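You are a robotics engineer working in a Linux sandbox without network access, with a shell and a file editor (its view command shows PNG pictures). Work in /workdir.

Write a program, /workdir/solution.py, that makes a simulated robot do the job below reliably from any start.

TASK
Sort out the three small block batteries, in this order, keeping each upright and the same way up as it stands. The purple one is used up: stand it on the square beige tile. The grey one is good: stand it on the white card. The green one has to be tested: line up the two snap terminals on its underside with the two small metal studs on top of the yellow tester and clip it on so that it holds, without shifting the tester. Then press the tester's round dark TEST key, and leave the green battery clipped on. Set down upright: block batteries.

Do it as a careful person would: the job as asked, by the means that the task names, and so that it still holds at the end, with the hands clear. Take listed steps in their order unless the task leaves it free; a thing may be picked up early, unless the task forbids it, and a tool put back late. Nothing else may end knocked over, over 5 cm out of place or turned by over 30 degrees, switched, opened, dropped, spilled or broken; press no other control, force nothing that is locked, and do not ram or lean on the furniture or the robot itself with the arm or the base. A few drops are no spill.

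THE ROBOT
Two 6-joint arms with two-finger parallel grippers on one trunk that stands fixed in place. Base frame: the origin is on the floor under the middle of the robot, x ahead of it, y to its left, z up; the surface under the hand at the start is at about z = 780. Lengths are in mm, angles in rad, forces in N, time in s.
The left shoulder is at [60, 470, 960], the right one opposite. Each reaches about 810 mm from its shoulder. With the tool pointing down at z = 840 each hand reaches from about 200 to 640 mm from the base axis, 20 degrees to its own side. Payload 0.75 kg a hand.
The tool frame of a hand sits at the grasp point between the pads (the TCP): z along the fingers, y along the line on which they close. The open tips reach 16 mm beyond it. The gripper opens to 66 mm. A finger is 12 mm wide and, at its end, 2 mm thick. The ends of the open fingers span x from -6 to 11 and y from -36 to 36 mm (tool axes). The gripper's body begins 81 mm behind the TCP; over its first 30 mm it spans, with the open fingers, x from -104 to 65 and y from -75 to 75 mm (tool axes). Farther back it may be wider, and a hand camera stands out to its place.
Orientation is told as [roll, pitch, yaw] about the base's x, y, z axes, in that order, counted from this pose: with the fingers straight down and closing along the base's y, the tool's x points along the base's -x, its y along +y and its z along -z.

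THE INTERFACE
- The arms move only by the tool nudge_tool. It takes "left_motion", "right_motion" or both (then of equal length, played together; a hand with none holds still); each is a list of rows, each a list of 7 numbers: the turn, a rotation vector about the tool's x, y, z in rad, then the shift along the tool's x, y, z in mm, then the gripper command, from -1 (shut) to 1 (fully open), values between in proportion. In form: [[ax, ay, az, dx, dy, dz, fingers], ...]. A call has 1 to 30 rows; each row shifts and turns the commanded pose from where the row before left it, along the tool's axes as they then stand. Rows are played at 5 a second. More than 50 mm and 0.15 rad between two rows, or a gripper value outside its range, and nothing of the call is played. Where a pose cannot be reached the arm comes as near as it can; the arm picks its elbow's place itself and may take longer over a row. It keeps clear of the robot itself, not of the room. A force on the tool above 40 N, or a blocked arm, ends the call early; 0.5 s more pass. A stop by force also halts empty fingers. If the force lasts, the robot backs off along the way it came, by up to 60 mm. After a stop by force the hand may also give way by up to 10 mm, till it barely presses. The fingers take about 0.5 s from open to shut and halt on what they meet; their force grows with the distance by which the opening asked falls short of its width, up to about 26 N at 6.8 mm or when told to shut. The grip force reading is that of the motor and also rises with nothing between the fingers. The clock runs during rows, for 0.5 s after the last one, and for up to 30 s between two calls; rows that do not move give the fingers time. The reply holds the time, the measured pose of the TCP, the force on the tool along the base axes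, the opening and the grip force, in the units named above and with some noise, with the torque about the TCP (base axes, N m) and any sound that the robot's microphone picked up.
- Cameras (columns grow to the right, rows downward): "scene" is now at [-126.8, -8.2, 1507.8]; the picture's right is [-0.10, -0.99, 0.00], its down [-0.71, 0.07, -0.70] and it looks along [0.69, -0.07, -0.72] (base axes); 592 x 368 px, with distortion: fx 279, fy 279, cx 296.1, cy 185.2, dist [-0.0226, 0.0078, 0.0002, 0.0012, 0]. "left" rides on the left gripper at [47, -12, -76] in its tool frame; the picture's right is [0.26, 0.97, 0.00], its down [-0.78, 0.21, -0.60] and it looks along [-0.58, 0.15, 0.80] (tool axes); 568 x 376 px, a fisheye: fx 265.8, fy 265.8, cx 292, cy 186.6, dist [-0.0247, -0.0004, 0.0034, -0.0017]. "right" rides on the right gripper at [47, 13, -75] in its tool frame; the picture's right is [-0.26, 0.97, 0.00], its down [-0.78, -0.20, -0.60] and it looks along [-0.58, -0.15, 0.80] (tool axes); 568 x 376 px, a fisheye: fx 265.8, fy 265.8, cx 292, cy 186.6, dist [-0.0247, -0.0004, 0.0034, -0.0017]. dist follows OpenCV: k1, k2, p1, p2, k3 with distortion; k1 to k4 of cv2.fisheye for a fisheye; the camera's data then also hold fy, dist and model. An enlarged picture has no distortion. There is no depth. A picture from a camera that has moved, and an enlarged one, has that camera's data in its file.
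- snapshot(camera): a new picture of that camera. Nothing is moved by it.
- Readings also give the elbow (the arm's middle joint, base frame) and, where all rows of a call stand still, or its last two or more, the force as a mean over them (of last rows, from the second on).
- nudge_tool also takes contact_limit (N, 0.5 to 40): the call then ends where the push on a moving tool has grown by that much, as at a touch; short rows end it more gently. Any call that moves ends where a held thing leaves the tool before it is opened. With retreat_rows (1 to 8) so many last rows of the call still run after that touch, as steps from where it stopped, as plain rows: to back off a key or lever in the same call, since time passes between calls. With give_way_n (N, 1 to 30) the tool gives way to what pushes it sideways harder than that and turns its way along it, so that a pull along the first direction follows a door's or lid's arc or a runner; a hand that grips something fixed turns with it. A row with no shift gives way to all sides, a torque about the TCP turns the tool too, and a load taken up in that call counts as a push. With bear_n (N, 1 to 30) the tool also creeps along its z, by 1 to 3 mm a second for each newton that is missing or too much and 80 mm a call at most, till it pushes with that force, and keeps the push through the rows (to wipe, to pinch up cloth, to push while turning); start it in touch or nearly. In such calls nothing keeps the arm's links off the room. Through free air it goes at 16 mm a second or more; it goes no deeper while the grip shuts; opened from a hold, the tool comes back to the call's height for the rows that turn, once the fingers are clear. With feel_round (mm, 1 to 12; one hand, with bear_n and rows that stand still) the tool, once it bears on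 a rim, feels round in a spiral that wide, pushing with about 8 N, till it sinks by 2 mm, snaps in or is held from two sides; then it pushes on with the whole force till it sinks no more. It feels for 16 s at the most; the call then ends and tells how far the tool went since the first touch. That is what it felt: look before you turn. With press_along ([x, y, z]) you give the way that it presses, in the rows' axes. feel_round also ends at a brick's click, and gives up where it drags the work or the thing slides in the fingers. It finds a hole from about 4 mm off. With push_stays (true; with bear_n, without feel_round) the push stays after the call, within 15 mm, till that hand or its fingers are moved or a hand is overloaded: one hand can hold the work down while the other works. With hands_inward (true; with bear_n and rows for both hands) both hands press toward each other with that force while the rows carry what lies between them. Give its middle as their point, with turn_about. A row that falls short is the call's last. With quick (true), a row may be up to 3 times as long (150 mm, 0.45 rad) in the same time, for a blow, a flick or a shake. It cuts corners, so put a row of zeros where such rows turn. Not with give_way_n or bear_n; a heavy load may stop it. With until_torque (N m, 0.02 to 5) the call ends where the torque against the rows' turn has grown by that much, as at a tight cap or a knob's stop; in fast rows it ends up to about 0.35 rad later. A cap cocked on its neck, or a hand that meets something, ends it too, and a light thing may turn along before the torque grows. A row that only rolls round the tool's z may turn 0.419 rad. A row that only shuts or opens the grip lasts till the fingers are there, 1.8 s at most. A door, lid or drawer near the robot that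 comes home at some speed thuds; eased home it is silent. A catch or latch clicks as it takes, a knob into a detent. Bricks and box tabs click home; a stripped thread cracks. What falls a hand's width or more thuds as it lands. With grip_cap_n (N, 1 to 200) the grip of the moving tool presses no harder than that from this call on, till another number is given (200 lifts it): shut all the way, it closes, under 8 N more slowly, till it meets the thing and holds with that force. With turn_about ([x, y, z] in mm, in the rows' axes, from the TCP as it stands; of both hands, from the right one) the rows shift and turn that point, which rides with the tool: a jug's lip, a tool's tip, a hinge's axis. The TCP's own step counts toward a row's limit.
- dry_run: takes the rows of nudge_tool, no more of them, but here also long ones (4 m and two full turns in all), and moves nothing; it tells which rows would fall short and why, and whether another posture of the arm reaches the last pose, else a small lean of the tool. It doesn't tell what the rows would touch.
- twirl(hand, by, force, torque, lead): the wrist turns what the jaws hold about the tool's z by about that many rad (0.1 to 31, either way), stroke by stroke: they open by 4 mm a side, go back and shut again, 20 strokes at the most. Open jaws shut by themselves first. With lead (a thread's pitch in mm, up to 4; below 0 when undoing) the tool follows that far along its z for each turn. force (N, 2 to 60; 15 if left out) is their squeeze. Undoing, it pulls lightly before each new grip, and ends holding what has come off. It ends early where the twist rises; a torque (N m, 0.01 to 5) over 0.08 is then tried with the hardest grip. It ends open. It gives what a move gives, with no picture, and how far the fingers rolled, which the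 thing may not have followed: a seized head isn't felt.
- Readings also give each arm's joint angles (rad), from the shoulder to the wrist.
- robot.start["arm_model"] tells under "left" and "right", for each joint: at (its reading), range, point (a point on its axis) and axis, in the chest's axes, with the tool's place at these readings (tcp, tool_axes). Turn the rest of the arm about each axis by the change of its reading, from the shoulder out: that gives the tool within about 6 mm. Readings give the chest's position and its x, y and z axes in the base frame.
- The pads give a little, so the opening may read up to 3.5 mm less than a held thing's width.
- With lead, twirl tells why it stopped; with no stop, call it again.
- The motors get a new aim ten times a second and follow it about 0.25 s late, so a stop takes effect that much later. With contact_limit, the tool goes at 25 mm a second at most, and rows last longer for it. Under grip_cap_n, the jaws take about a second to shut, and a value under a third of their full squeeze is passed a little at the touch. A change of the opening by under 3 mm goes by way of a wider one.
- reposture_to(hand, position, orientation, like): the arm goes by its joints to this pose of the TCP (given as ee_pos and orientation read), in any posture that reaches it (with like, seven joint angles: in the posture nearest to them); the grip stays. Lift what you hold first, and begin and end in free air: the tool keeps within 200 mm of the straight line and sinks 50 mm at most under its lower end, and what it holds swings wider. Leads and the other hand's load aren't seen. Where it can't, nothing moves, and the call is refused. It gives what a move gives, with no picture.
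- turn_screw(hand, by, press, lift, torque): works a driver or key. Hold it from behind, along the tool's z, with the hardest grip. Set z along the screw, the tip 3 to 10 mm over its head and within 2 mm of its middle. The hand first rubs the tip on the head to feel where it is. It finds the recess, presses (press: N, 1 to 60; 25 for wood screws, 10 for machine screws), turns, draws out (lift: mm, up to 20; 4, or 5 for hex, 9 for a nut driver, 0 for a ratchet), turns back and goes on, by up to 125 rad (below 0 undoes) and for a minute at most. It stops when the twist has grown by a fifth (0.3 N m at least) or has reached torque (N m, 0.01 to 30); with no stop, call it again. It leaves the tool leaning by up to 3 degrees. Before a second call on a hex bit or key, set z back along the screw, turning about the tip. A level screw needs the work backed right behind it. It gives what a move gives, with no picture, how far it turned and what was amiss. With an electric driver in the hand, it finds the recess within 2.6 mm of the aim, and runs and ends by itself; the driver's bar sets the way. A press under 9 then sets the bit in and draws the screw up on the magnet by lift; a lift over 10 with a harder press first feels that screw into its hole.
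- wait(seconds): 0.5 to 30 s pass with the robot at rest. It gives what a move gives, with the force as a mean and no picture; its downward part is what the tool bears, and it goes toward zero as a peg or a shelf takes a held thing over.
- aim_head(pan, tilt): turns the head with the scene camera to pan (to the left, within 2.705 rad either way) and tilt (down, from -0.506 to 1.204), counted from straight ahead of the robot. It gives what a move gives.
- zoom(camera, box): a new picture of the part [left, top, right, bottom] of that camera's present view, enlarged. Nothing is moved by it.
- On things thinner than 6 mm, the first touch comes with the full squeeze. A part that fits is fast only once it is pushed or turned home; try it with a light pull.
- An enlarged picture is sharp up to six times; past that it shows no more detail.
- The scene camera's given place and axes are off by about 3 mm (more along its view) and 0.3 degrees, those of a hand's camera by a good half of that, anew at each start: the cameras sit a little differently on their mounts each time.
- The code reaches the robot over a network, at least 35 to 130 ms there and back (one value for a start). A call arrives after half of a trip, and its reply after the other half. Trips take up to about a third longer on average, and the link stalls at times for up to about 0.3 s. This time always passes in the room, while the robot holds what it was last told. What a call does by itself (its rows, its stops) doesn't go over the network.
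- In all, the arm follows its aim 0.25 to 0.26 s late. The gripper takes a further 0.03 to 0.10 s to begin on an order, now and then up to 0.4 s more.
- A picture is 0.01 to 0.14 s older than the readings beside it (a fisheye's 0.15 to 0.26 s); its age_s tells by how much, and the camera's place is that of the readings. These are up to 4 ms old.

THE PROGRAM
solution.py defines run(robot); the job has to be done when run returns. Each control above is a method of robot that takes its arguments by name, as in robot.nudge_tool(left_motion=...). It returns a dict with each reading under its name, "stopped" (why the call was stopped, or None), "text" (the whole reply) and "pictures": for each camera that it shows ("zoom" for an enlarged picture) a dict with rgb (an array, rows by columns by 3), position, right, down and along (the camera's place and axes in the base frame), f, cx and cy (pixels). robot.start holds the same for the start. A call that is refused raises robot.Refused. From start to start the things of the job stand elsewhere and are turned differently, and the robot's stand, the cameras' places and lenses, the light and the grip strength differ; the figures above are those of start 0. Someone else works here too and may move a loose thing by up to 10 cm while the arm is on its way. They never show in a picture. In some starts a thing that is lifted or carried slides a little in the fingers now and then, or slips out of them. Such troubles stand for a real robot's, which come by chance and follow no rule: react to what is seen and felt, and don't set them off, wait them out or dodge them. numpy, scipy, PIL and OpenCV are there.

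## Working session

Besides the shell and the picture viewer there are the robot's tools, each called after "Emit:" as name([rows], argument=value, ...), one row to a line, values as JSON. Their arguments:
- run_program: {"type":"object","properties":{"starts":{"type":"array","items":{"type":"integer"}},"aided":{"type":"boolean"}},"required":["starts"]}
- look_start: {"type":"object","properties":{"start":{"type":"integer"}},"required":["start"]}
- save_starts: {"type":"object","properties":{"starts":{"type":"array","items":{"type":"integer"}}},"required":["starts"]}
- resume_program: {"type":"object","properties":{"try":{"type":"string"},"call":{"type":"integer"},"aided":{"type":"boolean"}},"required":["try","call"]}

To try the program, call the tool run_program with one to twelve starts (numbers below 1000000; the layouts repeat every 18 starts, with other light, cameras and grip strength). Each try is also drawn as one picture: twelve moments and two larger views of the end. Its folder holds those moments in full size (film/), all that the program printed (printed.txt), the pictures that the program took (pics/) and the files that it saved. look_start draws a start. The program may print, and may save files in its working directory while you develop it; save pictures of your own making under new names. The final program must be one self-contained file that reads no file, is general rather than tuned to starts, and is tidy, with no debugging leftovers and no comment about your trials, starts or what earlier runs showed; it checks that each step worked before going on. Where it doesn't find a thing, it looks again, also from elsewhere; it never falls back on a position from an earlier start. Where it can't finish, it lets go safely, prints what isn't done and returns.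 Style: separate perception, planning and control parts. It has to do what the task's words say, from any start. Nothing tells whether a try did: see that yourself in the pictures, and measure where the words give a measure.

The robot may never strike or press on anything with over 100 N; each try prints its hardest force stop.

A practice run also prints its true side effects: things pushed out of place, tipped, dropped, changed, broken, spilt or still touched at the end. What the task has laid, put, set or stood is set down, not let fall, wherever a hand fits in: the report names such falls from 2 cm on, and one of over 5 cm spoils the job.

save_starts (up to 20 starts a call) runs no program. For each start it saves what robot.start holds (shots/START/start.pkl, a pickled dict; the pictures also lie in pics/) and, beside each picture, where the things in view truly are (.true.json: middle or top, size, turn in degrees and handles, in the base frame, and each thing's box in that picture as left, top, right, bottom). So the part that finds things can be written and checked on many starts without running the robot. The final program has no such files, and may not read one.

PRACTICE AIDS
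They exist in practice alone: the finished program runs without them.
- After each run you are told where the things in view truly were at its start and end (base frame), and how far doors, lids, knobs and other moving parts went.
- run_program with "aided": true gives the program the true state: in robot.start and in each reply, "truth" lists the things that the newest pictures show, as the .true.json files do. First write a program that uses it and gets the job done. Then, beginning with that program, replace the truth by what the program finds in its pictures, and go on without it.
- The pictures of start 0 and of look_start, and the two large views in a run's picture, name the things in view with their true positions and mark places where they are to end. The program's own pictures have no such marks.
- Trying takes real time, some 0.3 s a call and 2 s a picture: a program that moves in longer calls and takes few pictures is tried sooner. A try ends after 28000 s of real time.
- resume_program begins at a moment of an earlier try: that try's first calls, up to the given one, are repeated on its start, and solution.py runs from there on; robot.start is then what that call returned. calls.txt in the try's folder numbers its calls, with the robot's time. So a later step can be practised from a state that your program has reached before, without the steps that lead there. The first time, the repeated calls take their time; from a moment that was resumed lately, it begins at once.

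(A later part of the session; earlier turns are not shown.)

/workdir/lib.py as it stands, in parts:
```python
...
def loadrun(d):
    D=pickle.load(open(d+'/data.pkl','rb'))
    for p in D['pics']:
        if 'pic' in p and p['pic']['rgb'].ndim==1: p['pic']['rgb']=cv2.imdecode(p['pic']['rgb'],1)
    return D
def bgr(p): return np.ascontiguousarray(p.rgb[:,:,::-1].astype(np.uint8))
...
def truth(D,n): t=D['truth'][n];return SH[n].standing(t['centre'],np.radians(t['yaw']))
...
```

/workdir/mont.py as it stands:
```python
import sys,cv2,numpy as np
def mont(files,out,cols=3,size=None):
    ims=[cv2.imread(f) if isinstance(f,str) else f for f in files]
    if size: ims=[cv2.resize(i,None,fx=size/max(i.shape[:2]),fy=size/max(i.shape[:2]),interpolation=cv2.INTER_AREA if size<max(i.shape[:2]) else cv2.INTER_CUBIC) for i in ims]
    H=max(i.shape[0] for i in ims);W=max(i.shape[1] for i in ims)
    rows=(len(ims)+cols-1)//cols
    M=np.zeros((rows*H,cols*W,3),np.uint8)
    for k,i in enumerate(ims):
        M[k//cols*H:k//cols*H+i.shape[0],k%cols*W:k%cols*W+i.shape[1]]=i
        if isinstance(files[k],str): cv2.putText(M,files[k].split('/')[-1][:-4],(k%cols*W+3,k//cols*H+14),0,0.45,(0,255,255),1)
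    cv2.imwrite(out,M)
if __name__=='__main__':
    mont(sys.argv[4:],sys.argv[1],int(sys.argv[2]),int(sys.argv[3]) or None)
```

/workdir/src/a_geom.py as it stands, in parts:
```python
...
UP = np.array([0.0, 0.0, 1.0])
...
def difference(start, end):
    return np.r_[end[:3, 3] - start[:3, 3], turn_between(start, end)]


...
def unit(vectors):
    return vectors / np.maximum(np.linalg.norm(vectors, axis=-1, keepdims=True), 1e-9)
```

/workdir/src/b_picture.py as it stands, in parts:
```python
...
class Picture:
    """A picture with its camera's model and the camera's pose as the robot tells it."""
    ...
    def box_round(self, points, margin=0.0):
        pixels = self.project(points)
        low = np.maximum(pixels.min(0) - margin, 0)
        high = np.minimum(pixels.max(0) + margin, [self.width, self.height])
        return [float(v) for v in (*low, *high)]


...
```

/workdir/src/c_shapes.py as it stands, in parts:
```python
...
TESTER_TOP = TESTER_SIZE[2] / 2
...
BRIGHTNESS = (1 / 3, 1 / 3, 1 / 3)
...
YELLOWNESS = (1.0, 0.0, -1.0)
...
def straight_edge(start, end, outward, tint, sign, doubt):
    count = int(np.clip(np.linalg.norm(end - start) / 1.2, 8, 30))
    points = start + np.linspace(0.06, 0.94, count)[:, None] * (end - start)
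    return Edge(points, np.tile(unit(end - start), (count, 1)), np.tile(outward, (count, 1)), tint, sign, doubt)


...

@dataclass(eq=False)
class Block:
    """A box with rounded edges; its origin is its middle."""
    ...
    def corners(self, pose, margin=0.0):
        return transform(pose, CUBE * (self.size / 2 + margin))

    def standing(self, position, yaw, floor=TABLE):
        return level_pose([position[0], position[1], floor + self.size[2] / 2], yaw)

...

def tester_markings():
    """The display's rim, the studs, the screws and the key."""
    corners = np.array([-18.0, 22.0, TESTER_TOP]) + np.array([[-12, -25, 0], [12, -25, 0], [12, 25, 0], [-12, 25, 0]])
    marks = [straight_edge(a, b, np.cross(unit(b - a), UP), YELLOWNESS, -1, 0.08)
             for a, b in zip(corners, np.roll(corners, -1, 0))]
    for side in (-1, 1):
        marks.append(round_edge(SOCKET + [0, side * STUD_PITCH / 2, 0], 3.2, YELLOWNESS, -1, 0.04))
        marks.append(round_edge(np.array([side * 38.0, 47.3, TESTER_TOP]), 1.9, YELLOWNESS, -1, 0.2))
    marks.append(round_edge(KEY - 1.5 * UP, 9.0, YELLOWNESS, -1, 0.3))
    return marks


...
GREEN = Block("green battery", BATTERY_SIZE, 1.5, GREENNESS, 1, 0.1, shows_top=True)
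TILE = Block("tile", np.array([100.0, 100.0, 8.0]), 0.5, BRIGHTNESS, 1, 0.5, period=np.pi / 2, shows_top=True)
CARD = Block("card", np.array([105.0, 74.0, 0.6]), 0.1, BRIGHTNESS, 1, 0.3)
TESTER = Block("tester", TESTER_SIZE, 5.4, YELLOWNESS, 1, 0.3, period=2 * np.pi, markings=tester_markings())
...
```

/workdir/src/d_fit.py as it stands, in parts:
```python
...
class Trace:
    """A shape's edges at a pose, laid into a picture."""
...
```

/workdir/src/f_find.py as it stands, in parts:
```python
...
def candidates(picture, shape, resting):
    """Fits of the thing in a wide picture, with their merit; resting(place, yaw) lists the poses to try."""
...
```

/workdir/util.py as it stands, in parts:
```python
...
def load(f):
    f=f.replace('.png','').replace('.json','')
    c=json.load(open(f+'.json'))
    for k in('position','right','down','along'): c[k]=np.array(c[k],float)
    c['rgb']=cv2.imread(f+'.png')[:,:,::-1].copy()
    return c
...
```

```bash
cd /workdir && cat src/d_fit.py src/e_hand.py src/f_find.py
```

```text
# ======================================================================================
# Perception: fitting a shape's edges to a picture
# ======================================================================================

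FAINTEST_STEP = 6.0


@dataclass
class Fit:
    pose: np.ndarray
    support: float          # the share of the edges in view that the picture bears out
    weakest: float          # the same share for the least borne out edge
    in_view: float          # the share of the edges that is in view
    covariance: np.ndarray


class Trace:
    """A shape's edges at a pose, laid into a picture."""

    def __init__(self, picture, shape, pose, every=1):
        edges = [edge.thinned(every) for edge in shape.edges(pose, picture.eye)]
        self.edge = np.concatenate([np.full(len(e.points), k) for k, e in enumerate(edges)])
        self.local = np.vstack([e.points for e in edges])
        self.tints = np.array([e.tint for e in edges], np.float32)[self.edge]
        self.signs = np.array([e.sign for e in edges])[self.edge]
        self.doubts = np.array([e.doubt * np.sqrt(len(e.points)) for e in edges])[self.edge]
        self.pixels = picture.project(transform(pose, self.local))
        ahead, aside = (picture.project(transform(pose, self.local + 0.1 * np.vstack(ways))) - self.pixels
                        for ways in ([e.tangents for e in edges], [e.outward for e in edges]))
        self.tangents = unit(ahead)
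        self.normals = self.tangents[:, ::-1] * [1, -1]
        self.normals *= np.where((self.normals * aside).sum(1) < 0, -1, 1)[:, None]
        self.scales = np.linalg.norm(picture.project(transform(pose, self.local) + picture.camera[:3, 0])
                                     - self.pixels, axis=1)

    def signed(self, falls):
        """How well falls of the tint, going outward, match each point's sign."""
        signs = self.signs.reshape((-1,) + (1,) * (falls.ndim - 1))
        return np.where(signs == 0, np.abs(falls), falls * signs)


def nearest_steps(picture, trace, reach):
    """For each point, how far outward the picture's edge lies (px), and how high its step is."""
    span = int(np.clip(np.ceil(reach * np.median(trace.scales)), 2, 45))
    places = np.arange(-span - 5, span + 6)
    lines = trace.pixels[:, None] + places[:, None] * trace.normals[:, None]
    colours = sum(sample(picture.rgb, lines + k * trace.tangents[:, None]) for k in (-1.5, 0, 1.5)) / 3
    profiles = np.einsum("nsc,nc->ns", colours, trace.tints)
    kernel = np.arange(-4, 5) * np.exp(-0.5 * (np.arange(-4, 5) / 1.3) ** 2)
    falls = -cv2.filter2D(profiles, -1, (kernel / kernel[5:].sum())[None])[:, 4:-4]
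    steps, places = trace.signed(falls), places[4:-4]
    inner = steps[:, 1:-1]
    peaks = (inner >= steps[:, :-2]) & (inner >= steps[:, 2:]) & picture.shows(lines[:, 5:-5])
    merit = np.where(peaks, np.sqrt(np.maximum(inner, 0)) * np.exp(-0.7 * (places[1:-1] / span) ** 2), 0)
    best, rows = merit.argmax(1) + 1, np.arange(len(steps))
    before, top, after = (steps[rows, best + k] for k in (-1, 0, 1))
    fine = np.clip(0.5 * (before - after) / np.minimum(before - 2 * top + after, -1e-6), -0.5, 0.5)
    return places[best] + fine, np.where(merit.max(1) > 0, top, 0.0)


def fit_shape(picture, shape, pose, freedom, reaches, expected=None):
    """Moves the pose till the shape's edges lie on the picture's.

    The columns of freedom are the ways it may move (shift and turn in base axes), each as long as
    the pose is uncertain that way round the expected one. reaches: how far each round looks, in mm.
    """
    expected = pose if expected is None else expected
    amounts = np.linalg.lstsq(freedom, difference(expected, pose), rcond=None)[0]
    normal = np.eye(len(amounts))
    for reach in reaches:
        trace = Trace(picture, shape, displaced(expected, freedom @ amounts))
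        offsets, steps = nearest_steps(picture, trace, reach)
        targets = trace.pixels + offsets[:, None] * trace.normals
        usable = picture.shows(trace.pixels) & (steps > FAINTEST_STEP)

        def misses(values):
            pixels = picture.project(transform(displaced(expected, freedom @ values), trace.local))
            return ((pixels - targets) * trace.normals).sum(1)

        for tolerance in (0.6, 0.35, 0.2):
            miss = misses(amounts)
            slopes = np.stack([(misses(amounts + 1e-4 * way) - miss) / 1e-4 for way in np.eye(len(amounts))], 1)
            weights = usable * np.tanh(steps / 20) / ((trace.doubts * trace.scales) ** 2 + 0.5)
            weights = weights / (1 + (miss / np.maximum(tolerance * reach * trace.scales, 0.7)) ** 2) ** 2
            normal = slopes.T @ (slopes * weights[:, None]) + np.eye(len(amounts))
            amounts = amounts - np.linalg.solve(normal, slopes.T @ (weights * miss) + amounts)
    pose = displaced(expected, freedom @ amounts)
    return Fit(pose, *edge_support(picture, shape, pose), freedom @ np.linalg.inv(normal) @ freedom.T)


def edge_support(picture, shape, pose):
    trace = Trace(picture, shape, pose)
    offsets, steps = nearest_steps(picture, trace, 1.0)
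    seen = picture.shows(trace.pixels)
    good = seen & (steps > FAINTEST_STEP) & (np.abs(offsets) < np.maximum(0.7 * trace.scales, 1.3))
    seen_count, good_count = np.bincount(trace.edge, seen), np.bincount(trace.edge, good)
    shares = good_count[seen_count >= 4] / seen_count[seen_count >= 4]
    return (float(good.sum() / max(seen.sum(), 1)), float(shares.min()) if len(shares) else 0.0, float(seen.mean()))


class EdgeMap:
    """A picture's smoothed slopes, for trying a shape at many places at once."""

    def __init__(self, picture, scale, blur):
        self.picture = picture
        self.shrink = min(1.0, 1.6 / (scale * blur))
        small = cv2.resize(picture.rgb, None, fx=self.shrink, fy=self.shrink, interpolation=cv2.INTER_AREA)
        sigma = max(blur * scale * self.shrink, 0.8)
        smooth = cv2.GaussianBlur(small, (0, 0), sigma)
        self.slopes = [slope * np.float32(2.5 * sigma) for slope in np.gradient(smooth, axis=(1, 0))]
        self.step = sigma / self.shrink

    def best_shift(self, shape, pose, reach):
        """The best score of the shape within reach (px) of its place, and that shift."""
        trace = Trace(self.picture, shape, pose, every=3)
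        line = np.arange(-np.ceil(reach / self.step), np.ceil(reach / self.step) + 1) * self.step
        shifts = np.stack(np.meshgrid(line, line), -1).reshape(-1, 2)
        pixels = (trace.pixels[:, None] + shifts).astype(np.float32)
        across, down = (np.einsum("nsc,nc->ns", sample(slope, (pixels + 0.5) * self.shrink - 0.5), trace.tints)
                        for slope in self.slopes)
        falls = -(across * trace.normals[:, :1] + down * trace.normals[:, 1:])
        askew = np.abs(across * trace.tangents[:, :1] + down * trace.tangents[:, 1:])
        merit = np.maximum(trace.signed(falls) - askew, 0)
        scores = np.where(self.picture.shows(pixels), merit / (merit + 20), 0.1).mean(0)
        return float(scores.max()), shifts[scores.argmax()]


def free_on_table(shift=20.0, yaw=0.5):
    return np.eye(6)[:, [0, 1, 5]] * [shift, shift, yaw]


def free_in_space(shift, angle):
    return np.diag([shift] * 3 + [angle] * 3)


def search_on_table(picture, edge_map, shape, poses, reach):
    """Fits the best of these poses, each let slide by reach (mm) at its own height."""
    reach_px = reach * picture.pixels_per_mm(poses[0][:3, 3])
    (_, shift), pose = max(((edge_map.best_shift(shape, pose, reach_px), pose) for pose in poses),
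                           key=lambda tried: tried[0][0])
    place = picture.at_height(picture.project(pose[:3, 3]) + shift, pose[2, 3])
    far = 0.05 * shape.size.max()
    return fit_shape(picture, shape, make_pose(pose[:3, :3], place), free_on_table(), (far, 0.6 * far, 1.2, 0.8))


def search_in_space(picture, shape, expected, reach, freedom):
    """Fits a shape that is about as expected, when the camera's own place is in doubt by reach (mm)."""
    centre = expected[:3, 3]
    scale, distance = picture.pixels_per_mm(centre), np.linalg.norm(centre - picture.eye)
    blur = 0.025 * shape.size.max()
    edge_map = EdgeMap(picture, scale, blur)
    sight = unit(centre - picture.eye)
    tried = [(edge_map.best_shift(shape, pose, reach * scale), pose)
             for pose in (displaced(expected, np.r_[sight * depth * distance, sight * spin])
                          for depth in (-0.07, 0, 0.07) for spin in (-0.08, 0, 0.08))]
    fits = []
    for (_, shift), pose in sorted(tried, key=lambda t: -t[0][0])[:3]:
        place = picture.eye + picture.ray(picture.project(pose[:3, 3]) + shift) * np.linalg.norm(pose[:3, 3] - picture.eye)
        fits.append(fit_shape(picture, shape, make_pose(pose[:3, :3], place), freedom,
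                              (2.5 * blur, 2 * blur, 1.3 * blur, 1.0, 0.6, 0.5), expected))
    return max(fits, key=lambda fit: fit.support)


# ======================================================================================
# The gripper's shape
# ======================================================================================

FULL_GAP = 66.0
TIP = 16.0
FINGER_SECTIONS = ((TIP, 6.0, 2.0), (-30.0, 21.0, 20.0), (-45.0, 27.0, 23.0), (-62.0, 24.0, 23.0))


def finger_hull(gap, side, margin=0.0):
    """Corners, in tool axes, of one finger; the sections give its z, half width and thickness."""
    return np.array([[x * (half + margin), side * (gap / 2 + y), z + margin]
                     for z, half, thickness in FINGER_SECTIONS for x in (-1, 1) for y in (-margin, thickness + margin)])


def hide_fingers(picture, tool, gap, margin=1.5):
    for side in (-1, 1):
        picture.hide(transform(tool, finger_hull(gap, side, margin)))


# ======================================================================================
# Perception: finding things on the table
# ======================================================================================


def balanced(picture):
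    """The picture's colours, with the mat, which fills most of it, made a middle grey."""
    pixels = picture.rgb[::3, ::3].reshape(-1, 3)
    drab = np.ptp(pixels, axis=1) < 0.3 * pixels.max(1) + 5
    return picture.rgb * (90.0 / np.maximum(np.median(pixels[drab] if drab.any() else pixels, axis=0), 1.0))


def colour_mask(shape, colours):
    """Where balanced colours could be this thing's."""
    red, green, blue = np.moveaxis(colours, -1, 0)
    brightness, spread = colours.mean(-1), np.ptp(colours, axis=-1)
    if shape is PURPLE:
        return (blue - green > 0.12 * brightness + 5) & (red > green)
    if shape is GREEN:
        return (green - red > 0.12 * brightness + 5) & (green > blue)
    if shape is TESTER:
        return (red - blue > 0.35 * brightness) & (green - blue > 0.25 * brightness)
    if shape is GREY:
        return (brightness > 110) & (spread < 0.22 * brightness)
    return (brightness > 140) & (spread < 0.35 * brightness)


def likely_pixels(picture, colours, shape, scale):
    """Middles of patches that have the thing's colour and about its size."""
    mask = colour_mask(shape, colours)
    if shape is GREY:
        brightness = np.clip(colours.mean(-1), 0, 255).astype(np.uint8)
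        around = cv2.medianBlur(brightness, min(int(22 * scale) * 2 + 1, 151))
        mask = (cv2.absdiff(brightness, around) > 28) & (np.ptp(colours, axis=-1) < 0.25 * brightness + 4)
    width = shape.size[:2].min() * scale
    density = cv2.GaussianBlur(mask.astype(np.float32), (0, 0), 0.28 * width)
    peaks = (density > 0.4) & (density == cv2.dilate(density, np.ones((int(0.4 * width) * 2 + 1,) * 2, np.uint8)))
    rows, columns = np.nonzero(peaks)
    order = np.argsort(-density[rows, columns])[:14]
    return np.stack([columns, rows], 1)[order].astype(float)


def colour_share(picture, colours, shape, pose):
    """The share of the thing's upper face that shows its colour."""
    axis = int(np.abs(pose[2, :3]).argmax())
    grid = np.stack(np.meshgrid(*[np.linspace(-0.38, 0.38, 7)] * 2), -1)
    face = np.insert(grid, axis, 0.5 * np.sign(pose[2, axis]), axis=-1) * shape.size
    pixels = picture.project(transform(pose, face))
    seen = picture.shows(pixels)
    return float(colour_mask(shape, sample(colours, pixels))[seen].mean()) if seen.any() else 0.0


def on_bench(position):
    return 150 < position[0] < 680 and -620 < position[1] < 480


def candidates(picture, shape, resting):
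    """Fits of the thing in a wide picture, with their merit; resting(place, yaw) lists the poses to try."""
    colours = balanced(picture)
    middle = picture.at_height([picture.width / 2, picture.height / 2], TABLE)
    scale = picture.pixels_per_mm(middle)
    edge_map = EdgeMap(picture, scale, max(0.025 * shape.size.max(), 1.3))
    yaws = np.arange(0, shape.period - 0.01, np.radians(15 if shape in BATTERIES else 7.5))
    found = []
    for pixel in likely_pixels(picture, colours, shape, scale):
        place = picture.at_height(pixel, TABLE + 0.65 * shape.size[2])
        if on_bench(place):
            for poses in zip(*(resting(place, yaw) for yaw in yaws)):
                fit = search_on_table(picture, edge_map, shape, poses, 20.0)
                if fit.in_view > 0.7 and colour_share(picture, colours, shape, fit.pose) > 0.5:
                    found.append((fit.support + 0.3 * fit.weakest + 0.2 * fit.in_view, fit))
    return found


def confirm(picture, shape, pose, reach):
    """The thing's pose in a close picture, if it is there, within reach (mm) of this pose."""
    edge_map = EdgeMap(picture, picture.pixels_per_mm(pose[:3, 3]), 0.02 * shape.size.max())
    spins = np.arange(-0.5 * shape.period, 0.5 * shape.period - 0.01, np.radians(7.5))
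    fit = search_on_table(picture, edge_map, shape, [displaced(pose, np.r_[0, 0, 0, UP * spin]) for spin in spins], reach)
    trusted = fit.support > 0.72 and fit.in_view > 0.5 and colour_share(picture, balanced(picture), shape, fit.pose) > 0.5
    return fit if trusted else None
```

```bash
cd /workdir && cat src/k_kin.py src/dev_collect.py lib.py an5.py an3.py
```

```text
# ======================================================================================
# Planning: the arm's kinematics
# ======================================================================================

MOVING_JOINTS = [0, 1, 3, 4, 5, 6]


class Kinematics:
    def __init__(self, model, chest):
        self.zero = np.array(model["at"])[MOVING_JOINTS]
        self.limits = np.array(model["range"])[MOVING_JOINTS]
        self.points = transform(chest, np.array(model["point"])[MOVING_JOINTS])
        self.axes = unit(np.array(model["axis"])[MOVING_JOINTS]) @ chest[:3, :3].T
        self.tool = chest @ make_pose(Rotation.from_matrix(np.array(model["tool_axes"]).T).as_matrix(), model["tcp"])
        self.shoulder, elbow, wrist = self.points[[1, 2, 4]]
        self.stretch = np.linalg.norm(elbow - self.shoulder) + np.linalg.norm(wrist - elbow)
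        self.wrist_in_tool = transform(inverse(self.tool), wrist)

    def forward(self, joints):
        """The tool's pose and the Jacobian (shift, then turn, in base axes)."""
        chain, axes, points = np.eye(4), [], []
        for axis, point, change in zip(self.axes, self.points, joints - self.zero):
            axes.append(chain[:3, :3] @ axis)
            points.append(transform(chain, point))
            rotation = turn(axis * change)
            chain = chain @ make_pose(rotation, point - rotation @ point)
        pose = chain @ self.tool
        return pose, np.vstack([np.cross(axes, pose[:3, 3] - np.array(points)).T, np.array(axes).T])

    def solve(self, pose, joints):
        """The joint angles near these that give the pose."""
        joints = np.array(joints, float)
        for _ in range(30):
            reached, jacobian = self.forward(joints)
            step = np.linalg.lstsq(jacobian, difference(reached, pose), rcond=None)[0]
            joints += step * min(1.0, 0.3 / max(np.abs(step).max(), 1e-9))
            if np.abs(step).max() < 1e-6:
                break
        return joints

    def spare_reach(self, pose):
        return float(self.stretch - np.linalg.norm(transform(pose, self.wrist_in_tool) - self.shoulder))

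    def bearing(self, position):
        return float(np.arctan2(position[1] - self.shoulder[1], position[0] - self.shoulder[0]))

    def angles(self, pose):
        """Roll, pitch and yaw, the yaw counted so that the wrist does not pass its stop."""
        angles = tool_angles(pose)
        bearing = self.bearing(pose[:3, 3])
        angles[2] = bearing + wrap(angles[2] - bearing)
        return angles

    def within_reach(self, pose, spare=6.0):
        lack = spare - self.spare_reach(pose)
        if lack <= 0:
            return pose
        return shifted(pose, lack * unit(self.shoulder - transform(pose, self.wrist_in_tool)))

    def line(self, start, end, step, turn_step=0.12):
        """Poses along the straight way, the first one step from the start."""
        first, last = self.angles(start), self.angles(end)
        shift = end[:3, 3] - start[:3, 3]
        count = int(max(1, np.ceil(np.linalg.norm(shift) / step), np.ceil(np.linalg.norm(last - first) / turn_step)))
        return [self.within_reach(tool_pose(start[:3, 3] + shift * k / count, first + (last - first) * k / count))
                for k in range(1, count + 1)]

import pickle
class A0:
    def __init__(s,robot,h,log):
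        s.robot,s.h,s.log=robot,h,log;r=robot.start
        s.K=Kinematics(r['arm_model'][h],make_pose(np.array(r['chest axes']).T,r['chest position']))
        s.cmd=tool_pose(r[h+'_ee_pos'],r[h+'_orientation']);s.g=1.0
    def go(s,T,g=None,tag='go',step=35):
        if g is not None: s.g=g
        ps=s.K.line(s.cmd,T,step);rows=[]
        for P in ps:
            d=inverse(s.cmd)@P;rows.append([*map(float,Rotation.from_matrix(d[:3,:3]).as_rotvec()),*map(float,d[:3,3]),s.g]);s.cmd=P
        for i in range(0,len(rows),30): r=s.robot.nudge_tool(**{s.h+'_motion':rows[i:i+30]})
        if r['stopped']: print('STOP',r['stopped'])
        s.rec(tag,r);return r
    def rec(s,tag,r,**kw):
        s.log.append(dict(tag=tag,h=s.h,cmd=s.cmd.copy(),**{k:v for k,v in r.items() if k not in('pictures','text','truth')},**kw))
    def wait(s,t=0.5):
        r=s.robot.wait(seconds=t);s.rec('wait',r);return r
def run(robot):
    st=robot.start;T={t['name']:t for t in st['truth']};log=[];pics=[]
    arms={h:A0(robot,h,log) for h in('left','right')}
    def park(h):
        a=arms[h];sg=1 if h=='left' else -1
        a.go(tool_pose([a.cmd[0,3],a.cmd[1,3],max(a.cmd[2,3],960)],a.K.angles(a.cmd)*[0,0,1]))
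        a.go(tool_pose([330,600*sg,1000],[0,0,0]),1.0)
    def keep(tag,r,cam,**kw):
        d=dict(r['pictures'][cam]);d['rgb']=cv2.imencode('.png',d['rgb'])[1];pics.append(dict(tag=tag,pic=d,**kw));return Picture(r['pictures'][cam])
    park('left');park('right')
    robot.aim_head(pan=-0.12,tilt=0.92)
    sc=keep('scene',robot.snapshot(camera='scene'),'scene')
    for y in(230,-70,-370):
        P=np.array([[x,y+dy,z] for x in(230,600) for dy in(-170,170) for z in(780,826)])
        keep('survey',robot.zoom(camera='scene',box=sc.box_round(P)),'zoom')
    cube=np.array([[i,j,k] for i in(-1,1) for j in(-1,1) for k in(-1,1)],float)
    rng=np.random.default_rng(int(abs(st['left_ee_pos'][0]*10)))
    for n in('purple block battery','grey block battery','green block battery','fuse and battery tester'):
        c=np.array(T[n]['centre']);keep('close',robot.zoom(camera='scene',box=sc.box_round(c+cube*([45,45,25] if 'block' in n else [65,65,15]))),'zoom',name=n)
    for n,h in(('purple block battery','left'),('grey block battery','right'),('green block battery','right'),('fuse and battery tester','right')):
        a=arms[h];c=np.array(T[n]['centre']);yaw=np.radians(T[n]['yaw'])
        if 'tester' in n: c=transform(level_pose(c,yaw),[-25,-30,33])
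        b=a.K.bearing(c);hd=b+wrap(yaw-b,np.pi/2);lean=0.35 if(n[:4]in('gree','fuse') or flat_distance(c,a.K.shoulder)>540) else 0
        G=tool_pose(c+[0,0,13],[0,-lean,hd])
        a.go(shifted(G,UP*90),0.4)
        for up in((45,) if 'block' in n else (30,5)):
            a.go(shifted(G,UP*up));r=a.wait(1.0)
            rd=tool_pose(r[h+'_ee_pos'],r[h+'_orientation'])
            p=keep('hand',robot.snapshot(camera=h),h,name=n,read=rd,gap=r[h+'_finger_gap'],h=h,q=r[h+'_joint angles'])
            box=p.box_round(c+cube*[30,30,28]) if 'block' in n else p.box_round(transform(level_pose(np.array(T[n]['centre']),yaw),cube*[45,55,12]))
            keep('handzoom',robot.zoom(camera=h,box=box),'zoom',name=n,read=rd,gap=r[h+'_finger_gap'],h=h,q=r[h+'_joint angles'])
        if 'tester' in n:
            B=shifted(G,UP*20)
            for i in range(20):
                a.go(displaced(B,np.r_[rng.uniform(-12,12,3),rng.uniform(-.04,.04,3)]),tag='rnd');a.wait(0.5)
        a.go(shifted(G,UP*90))
        if h=='left': park(h)
    pickle.dump(dict(log=log,pics=pics,truth=T,model=st['arm_model']),open('data.pkl','wb'))
import glob,pickle,json,os,sys
_src=''.join(open(f).read() for f in sorted(glob.glob('/workdir/src/[a-z]_*.py')))
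exec(compile(_src,'core','exec'))
from mont import mont
np.set_printoptions(precision=2,suppress=True,linewidth=200)
def loadrun(d):
    D=pickle.load(open(d+'/data.pkl','rb'))
    for p in D['pics']:
        if 'pic' in p and p['pic']['rgb'].ndim==1: p['pic']['rgb']=cv2.imdecode(p['pic']['rgb'],1)
    return D
def bgr(p): return np.ascontiguousarray(p.rgb[:,:,::-1].astype(np.uint8))
SH={'purple block battery':PURPLE,'grey block battery':GREY,'green block battery':GREEN,'fuse and battery tester':TESTER,'ceramic tile':TILE,'job card':CARD}
def truth(D,n): t=D['truth'][n];return SH[n].standing(t['centre'],np.radians(t['yaw']))
def draw(p,shape,pose,im=None,txt=None,col=(0,0,255)):
    if im is None:
        im=bgr(p);cs,_=cv2.findContours(p.hidden,cv2.RETR_LIST,cv2.CHAIN_APPROX_SIMPLE);cv2.drawContours(im,cs,-1,(255,0,0),1)
    for u in Trace(p,shape,pose).pixels: cv2.circle(im,tuple(int(v) for v in np.clip(u*16,-1e6,1e6)),14,col,-1,cv2.LINE_AA,4)
    if txt: cv2.putText(im,txt,(4,im.shape[0]-8),0,.6,(0,255,255),2)
    return im
from lib import *
import time
for d in sys.argv[1:]:
    D=loadrun(d);S=[Picture(p['pic']) for p in D['pics'] if p['tag']=='survey']
    for n,sh in SH.items():
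        t0=time.time();T=truth(D,n)
        c=sorted([x for P in S for x in candidates(P,sh,lambda p,y:[sh.standing(p,y)])],key=lambda t:-t[0])
        good=[m for m,f in c if flat_distance(f.pose[:3,3],T[:3,3])<8 and abs(wrap(yaw_of(f.pose)-yaw_of(T),sh.period))<.2]
        bad=[m for m,f in c if m not in good]
        print(d[-3:],sh.name[:6],'good',np.array(good),'bad',np.array(bad[:3]),'%.1fs'%(time.time()-t0))
from lib import *
import time
ims=[]
for d in sys.argv[1:]:
    D=loadrun(d);W={}
    for p in D['pics']:
        if p['tag']=='close':
            P=Picture(p['pic']);sh=SH[p['name']];T=truth(D,p['name']);sc=P.pixels_per_mm(T[:3,3])
            f=search_on_table(P,EdgeMap(P,sc,.025*sh.size.max()),sh,[T],15);W[p['name']]=f.pose
            e=difference(T,f.pose);print(d[-3:],'scene',sh.name[:6],e[:2],'%.1f'%np.degrees(e[5]),'%.2f %.2f'%(f.support,f.weakest))
        if p['tag']=='handzoom':
            P=Picture(p['pic']);sh=SH[p['name']];hide_fingers(P,p['read'],p['gap']);t0=time.time()
            f=search_in_space(P,sh,W[p['name']],22,free_in_space(12,.08))
            true=W[p['name']]@inverse(f.pose)@p['read'];e=difference(p['read'],true)
            b=Kinematics(D['model'][p['h']],make_pose(None,[0,0,960])).bearing(true[:3,3]);Rb=turn(UP*b)
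            print(d[-3:],' hand',sh.name[:6],'dp',e[:3]@Rb,'dr',np.degrees(e[3:]@Rb),'sup %.2f %.2f %.2f'%(f.support,f.weakest,f.in_view),'sd',np.sqrt(np.diag(f.covariance))*([1]*3+[57]*3),'%.1fs'%(time.time()-t0))
            ims.append(draw(P,sh,f.pose))
mont(ims[:10],'pics/m.png',5,360)
```

View /workdir/start0/pics/000_scene.png

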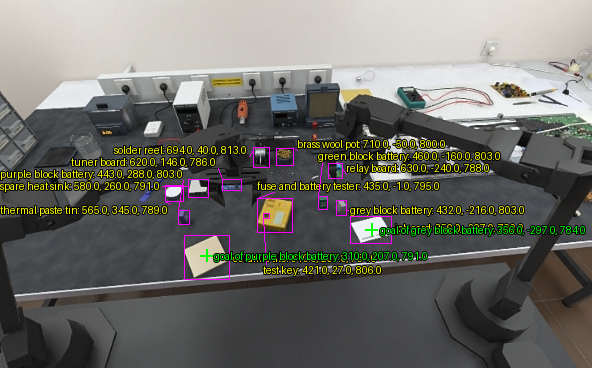

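```bash
cd /workdir && cat > an6.py <<'E'
from lib import *
ims=[]
for d in sys.argv[1:]:
    D=loadrun(d);S=[Picture(p['pic']) for p in D['pics'] if p['tag']=='survey']
    sh=TILE
    c=sorted([(x[0],x[1],P) for P in S for x in candidates(P,sh,lambda p,y:[sh.standing(p,y)])],key=lambda t:-t[0])
    m,f,P=c[0];T=truth(D,'ceramic tile')
    print(m,f.support,f.weakest,difference(T,f.pose))
    b=[int(v) for v in P.box_round(sh.corners(f.pose),12)]
    im=bgr(P)[b[1]:b[3],b[0]:b[2]];im=cv2.resize(im,None,fx=3,fy=3,interpolation=cv2.INTER_CUBIC)
    for u in Trace(P,sh,f.pose).pixels: cv2.circle(im,tuple(int(v) for v in ((u-b[:2]+.5)*3-.5)*16),14,(0,0,255),-1,cv2.LINE_AA,4)
    ims.append(im)
mont(ims,'pics/m.png',2,560)
E
python3 an6.py runs/006_start{1,4,7,14}
```

```text
1.2044444444444444 0.8944444444444445 0.36666666666666664 [-0.25  4.    0.    0.    0.    1.57]
1.4833333333333332 0.9933333333333333 0.9666666666666667 [1.2  3.13 0.   0.   0.   0.01]
0.8666666666666667 0.6666666666666666 0.0 [-1.38 -2.99  0.   -0.   -0.   -1.58]
0.9111111111111112 0.7111111111111111 0.0 [ 0.8  -2.92  0.    0.    0.    0.  ]
```

View /workdir/pics/m.png

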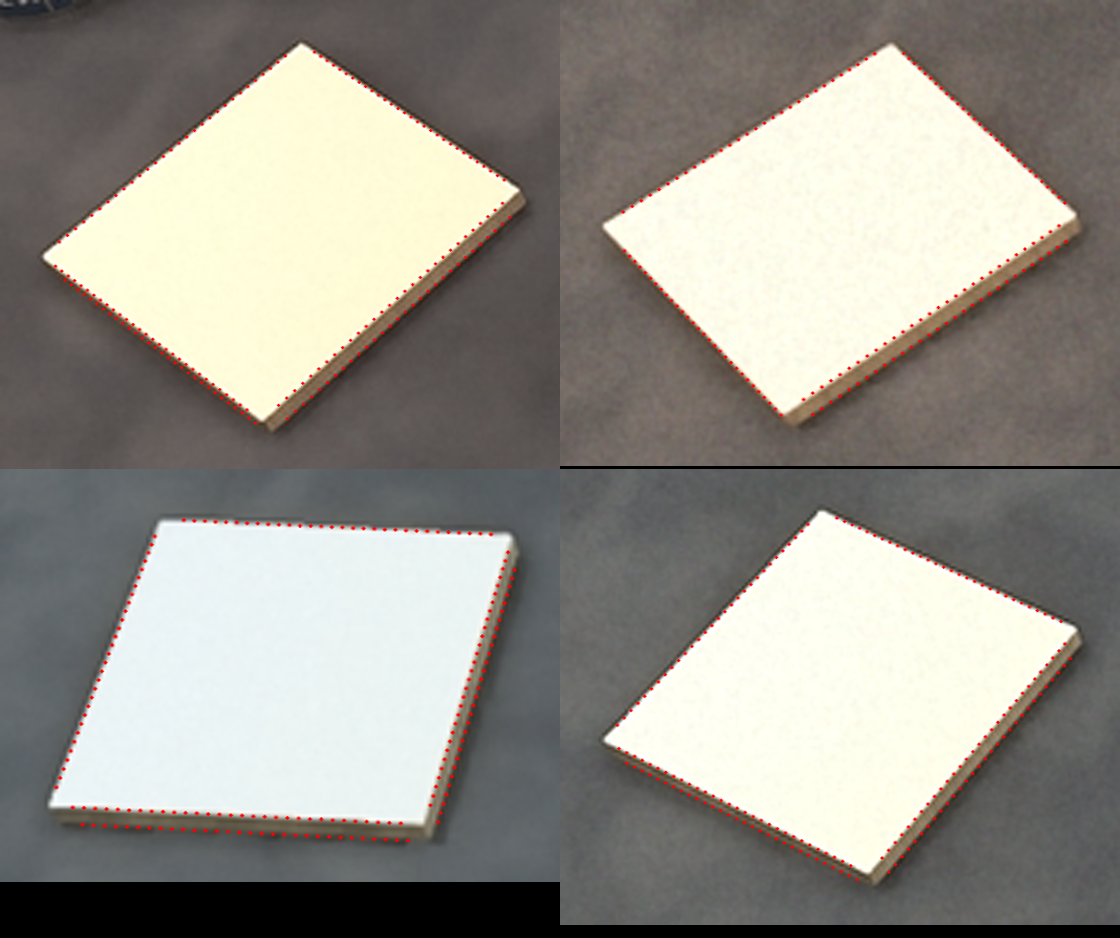

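```bash
cd /workdir && python3 - <<'E'
s=open('src/c_shapes.py').read()
s=s.replace('''def tester_markings():
    """The display's rim, the studs, the screws and the key."""
    corners = np.array([-18.0, 22.0, TESTER_TOP]) + np.array([[-12, -25, 0], [12, -25, 0], [12, 25, 0], [-12, 25, 0]])
    marks = [straight_edge(a, b, np.cross(unit(b - a), UP), YELLOWNESS, -1, 0.08)
             for a, b in zip(corners, np.roll(corners, -1, 0))]
''','''class Plate(Block):
    """A flat thing, of which only the upper face stands out."""

    def edges(self, pose, eye):
        return rectangle_edges(UP * self.size[2] / 2, self.size[:2], self.tint, self.sign, self.doubt)


def tester_markings():
    """The display's rim, the studs, the screws and the key."""
    marks = rectangle_edges(np.array([-18.0, 22.0, TESTER_TOP]), (24.0, 50.0), YELLOWNESS, -1, 0.08)
''')
s=s.replace('''@dataclass(eq=False)
class Block:''','''def rectangle_edges(centre, size, tint, sign, doubt):
    corners = centre + np.array([[-1, -1, 0], [1, -1, 0], [1, 1, 0], [-1, 1, 0]]) * [size[0] / 2, size[1] / 2, 0]
    return [straight_edge(a, b, np.cross(unit(b - a), UP), tint, sign, doubt)
            for a, b in zip(corners, np.roll(corners, -1, 0))]


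@dataclass(eq=False)
class Block:''')
s=s.replace('''TILE = Block("tile", np.array([100.0, 100.0, 8.0]), 0.5, BRIGHTNESS, 1, 0.5, period=np.pi / 2, shows_top=True)
CARD = Block("card", np.array([105.0, 74.0, 0.6]), 0.1, BRIGHTNESS, 1, 0.3)''','''TILE = Plate("tile", np.array([100.0, 100.0, 8.0]), 0.0, BRIGHTNESS, 1, 0.3, period=np.pi / 2)
CARD = Plate("card", np.array([105.0, 74.0, 0.6]), 0.0, BRIGHTNESS, 1, 0.3)''')
open('src/c_shapes.py','w').write(s)
E
python3 an5.py runs/006_start{1,4,7,14} | grep -E "tile|card"; cat runs/006_start1/calls.txt | head -20; python3 - <<'E'
import pickle
s=pickle.load(open('/workdir/shots/0/start.pkl','rb'))
print(s.keys());print(s['text'][:1500])
import json
for t in json.load(open([f for f in __import__('glob').glob('/workdir/shots/0/pics/*scene*.true.json')][0])): print(t) if isinstance(t,dict) else None
E
```

```text
rt1 tile good [1.5] bad [0.72 0.68 0.65] 0.3s
rt1 card good [1.5 1.5] bad [0.75 0.7  0.69] 0.4s
rt4 tile good [1.5] bad [0.65] 0.2s
rt4 card good [1.5] bad [0.7] 0.3s
rt7 tile good [1.5] bad [0.65] 0.2s
rt7 card good [1.5] bad [0.7] 0.3s
t14 tile good [1.5] bad [0.67 0.67] 0.3s
t14 card good [1.5 1.5] bad [0.71 0.67 0.64] 0.4s
1 0.8 s nudge_tool
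2 3.9 s nudge_tool
3 4.7 s nudge_tool
4 7.8 s nudge_tool
5 9.1 s aim_head
6 9.2 s snapshot
7 9.2 s zoom
8 9.3 s zoom
9 9.3 s zoom
10 9.4 s zoom
11 9.4 s zoom
12 9.5 s zoom
13 9.6 s zoom
14 12.7 s nudge_tool
15 13.7 s nudge_tool
16 15.2 s wait
17 15.3 s snapshot
18 15.3 s zoom
19 16.3 s nudge_tool
20 17.3 s nudge_tool
dict_keys(['stopped', 'text', 'time_s', 'left_ee_pos', 'left_orientation', 'left_contact_force', 'left_ft_torque', 'left_finger_gap', 'left_gripper_force', 'left_joint angles', 'left_elbow', 'right_ee_pos', 'right_orientation', 'right_contact_force', 'right_ft_torque', 'right_finger_gap', 'right_gripper_force', 'right_joint angles', 'right_elbow', 'chest position', 'chest axes', 'head pan, tilt', 'pictures', 'arm_model'])
time_s: 0.0
left_ee_pos: [342.4, 90.3, 976.5]
left_orientation: [0.011, 0.007, -0.002]
left_contact_force: [0.4, -0.5, 0.4]
left_ft_torque: [0.0, 0.07, -0.01]
left_finger_gap: 66.0
left_gripper_force: 0.2
left_joint angles: [0.932, 0.422, 0.0, 1.257, 0.0, 1.475, 0.929]
left_elbow: [166.1, 327.9, 1209.0]
right_ee_pos: [369.0, -196.8, 1008.7]
right_orientation: [-0.005, 0.009, 0.0]
right_contact_force: [-0.2, -0.5, 0.2]
right_ft_torque: [-0.04, 0.03, -0.02]
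right_finger_gap: 66.0
right_gripper_force: 0.1
right_joint angles: [0.723, 0.195, 0.0, 1.491, 0.002, 1.468, 0.721]
right_elbow: [147.0, -393.0, 1242.9]
chest position: [-0.2, 0.0, 959.9]
chest axes: [[1.0, -0.0004, 0.0], [0.0004, 1.0, 0.0], [0.0, 0.0, 1.0]]
head pan, tilt: [-0.101, 0.799]
```

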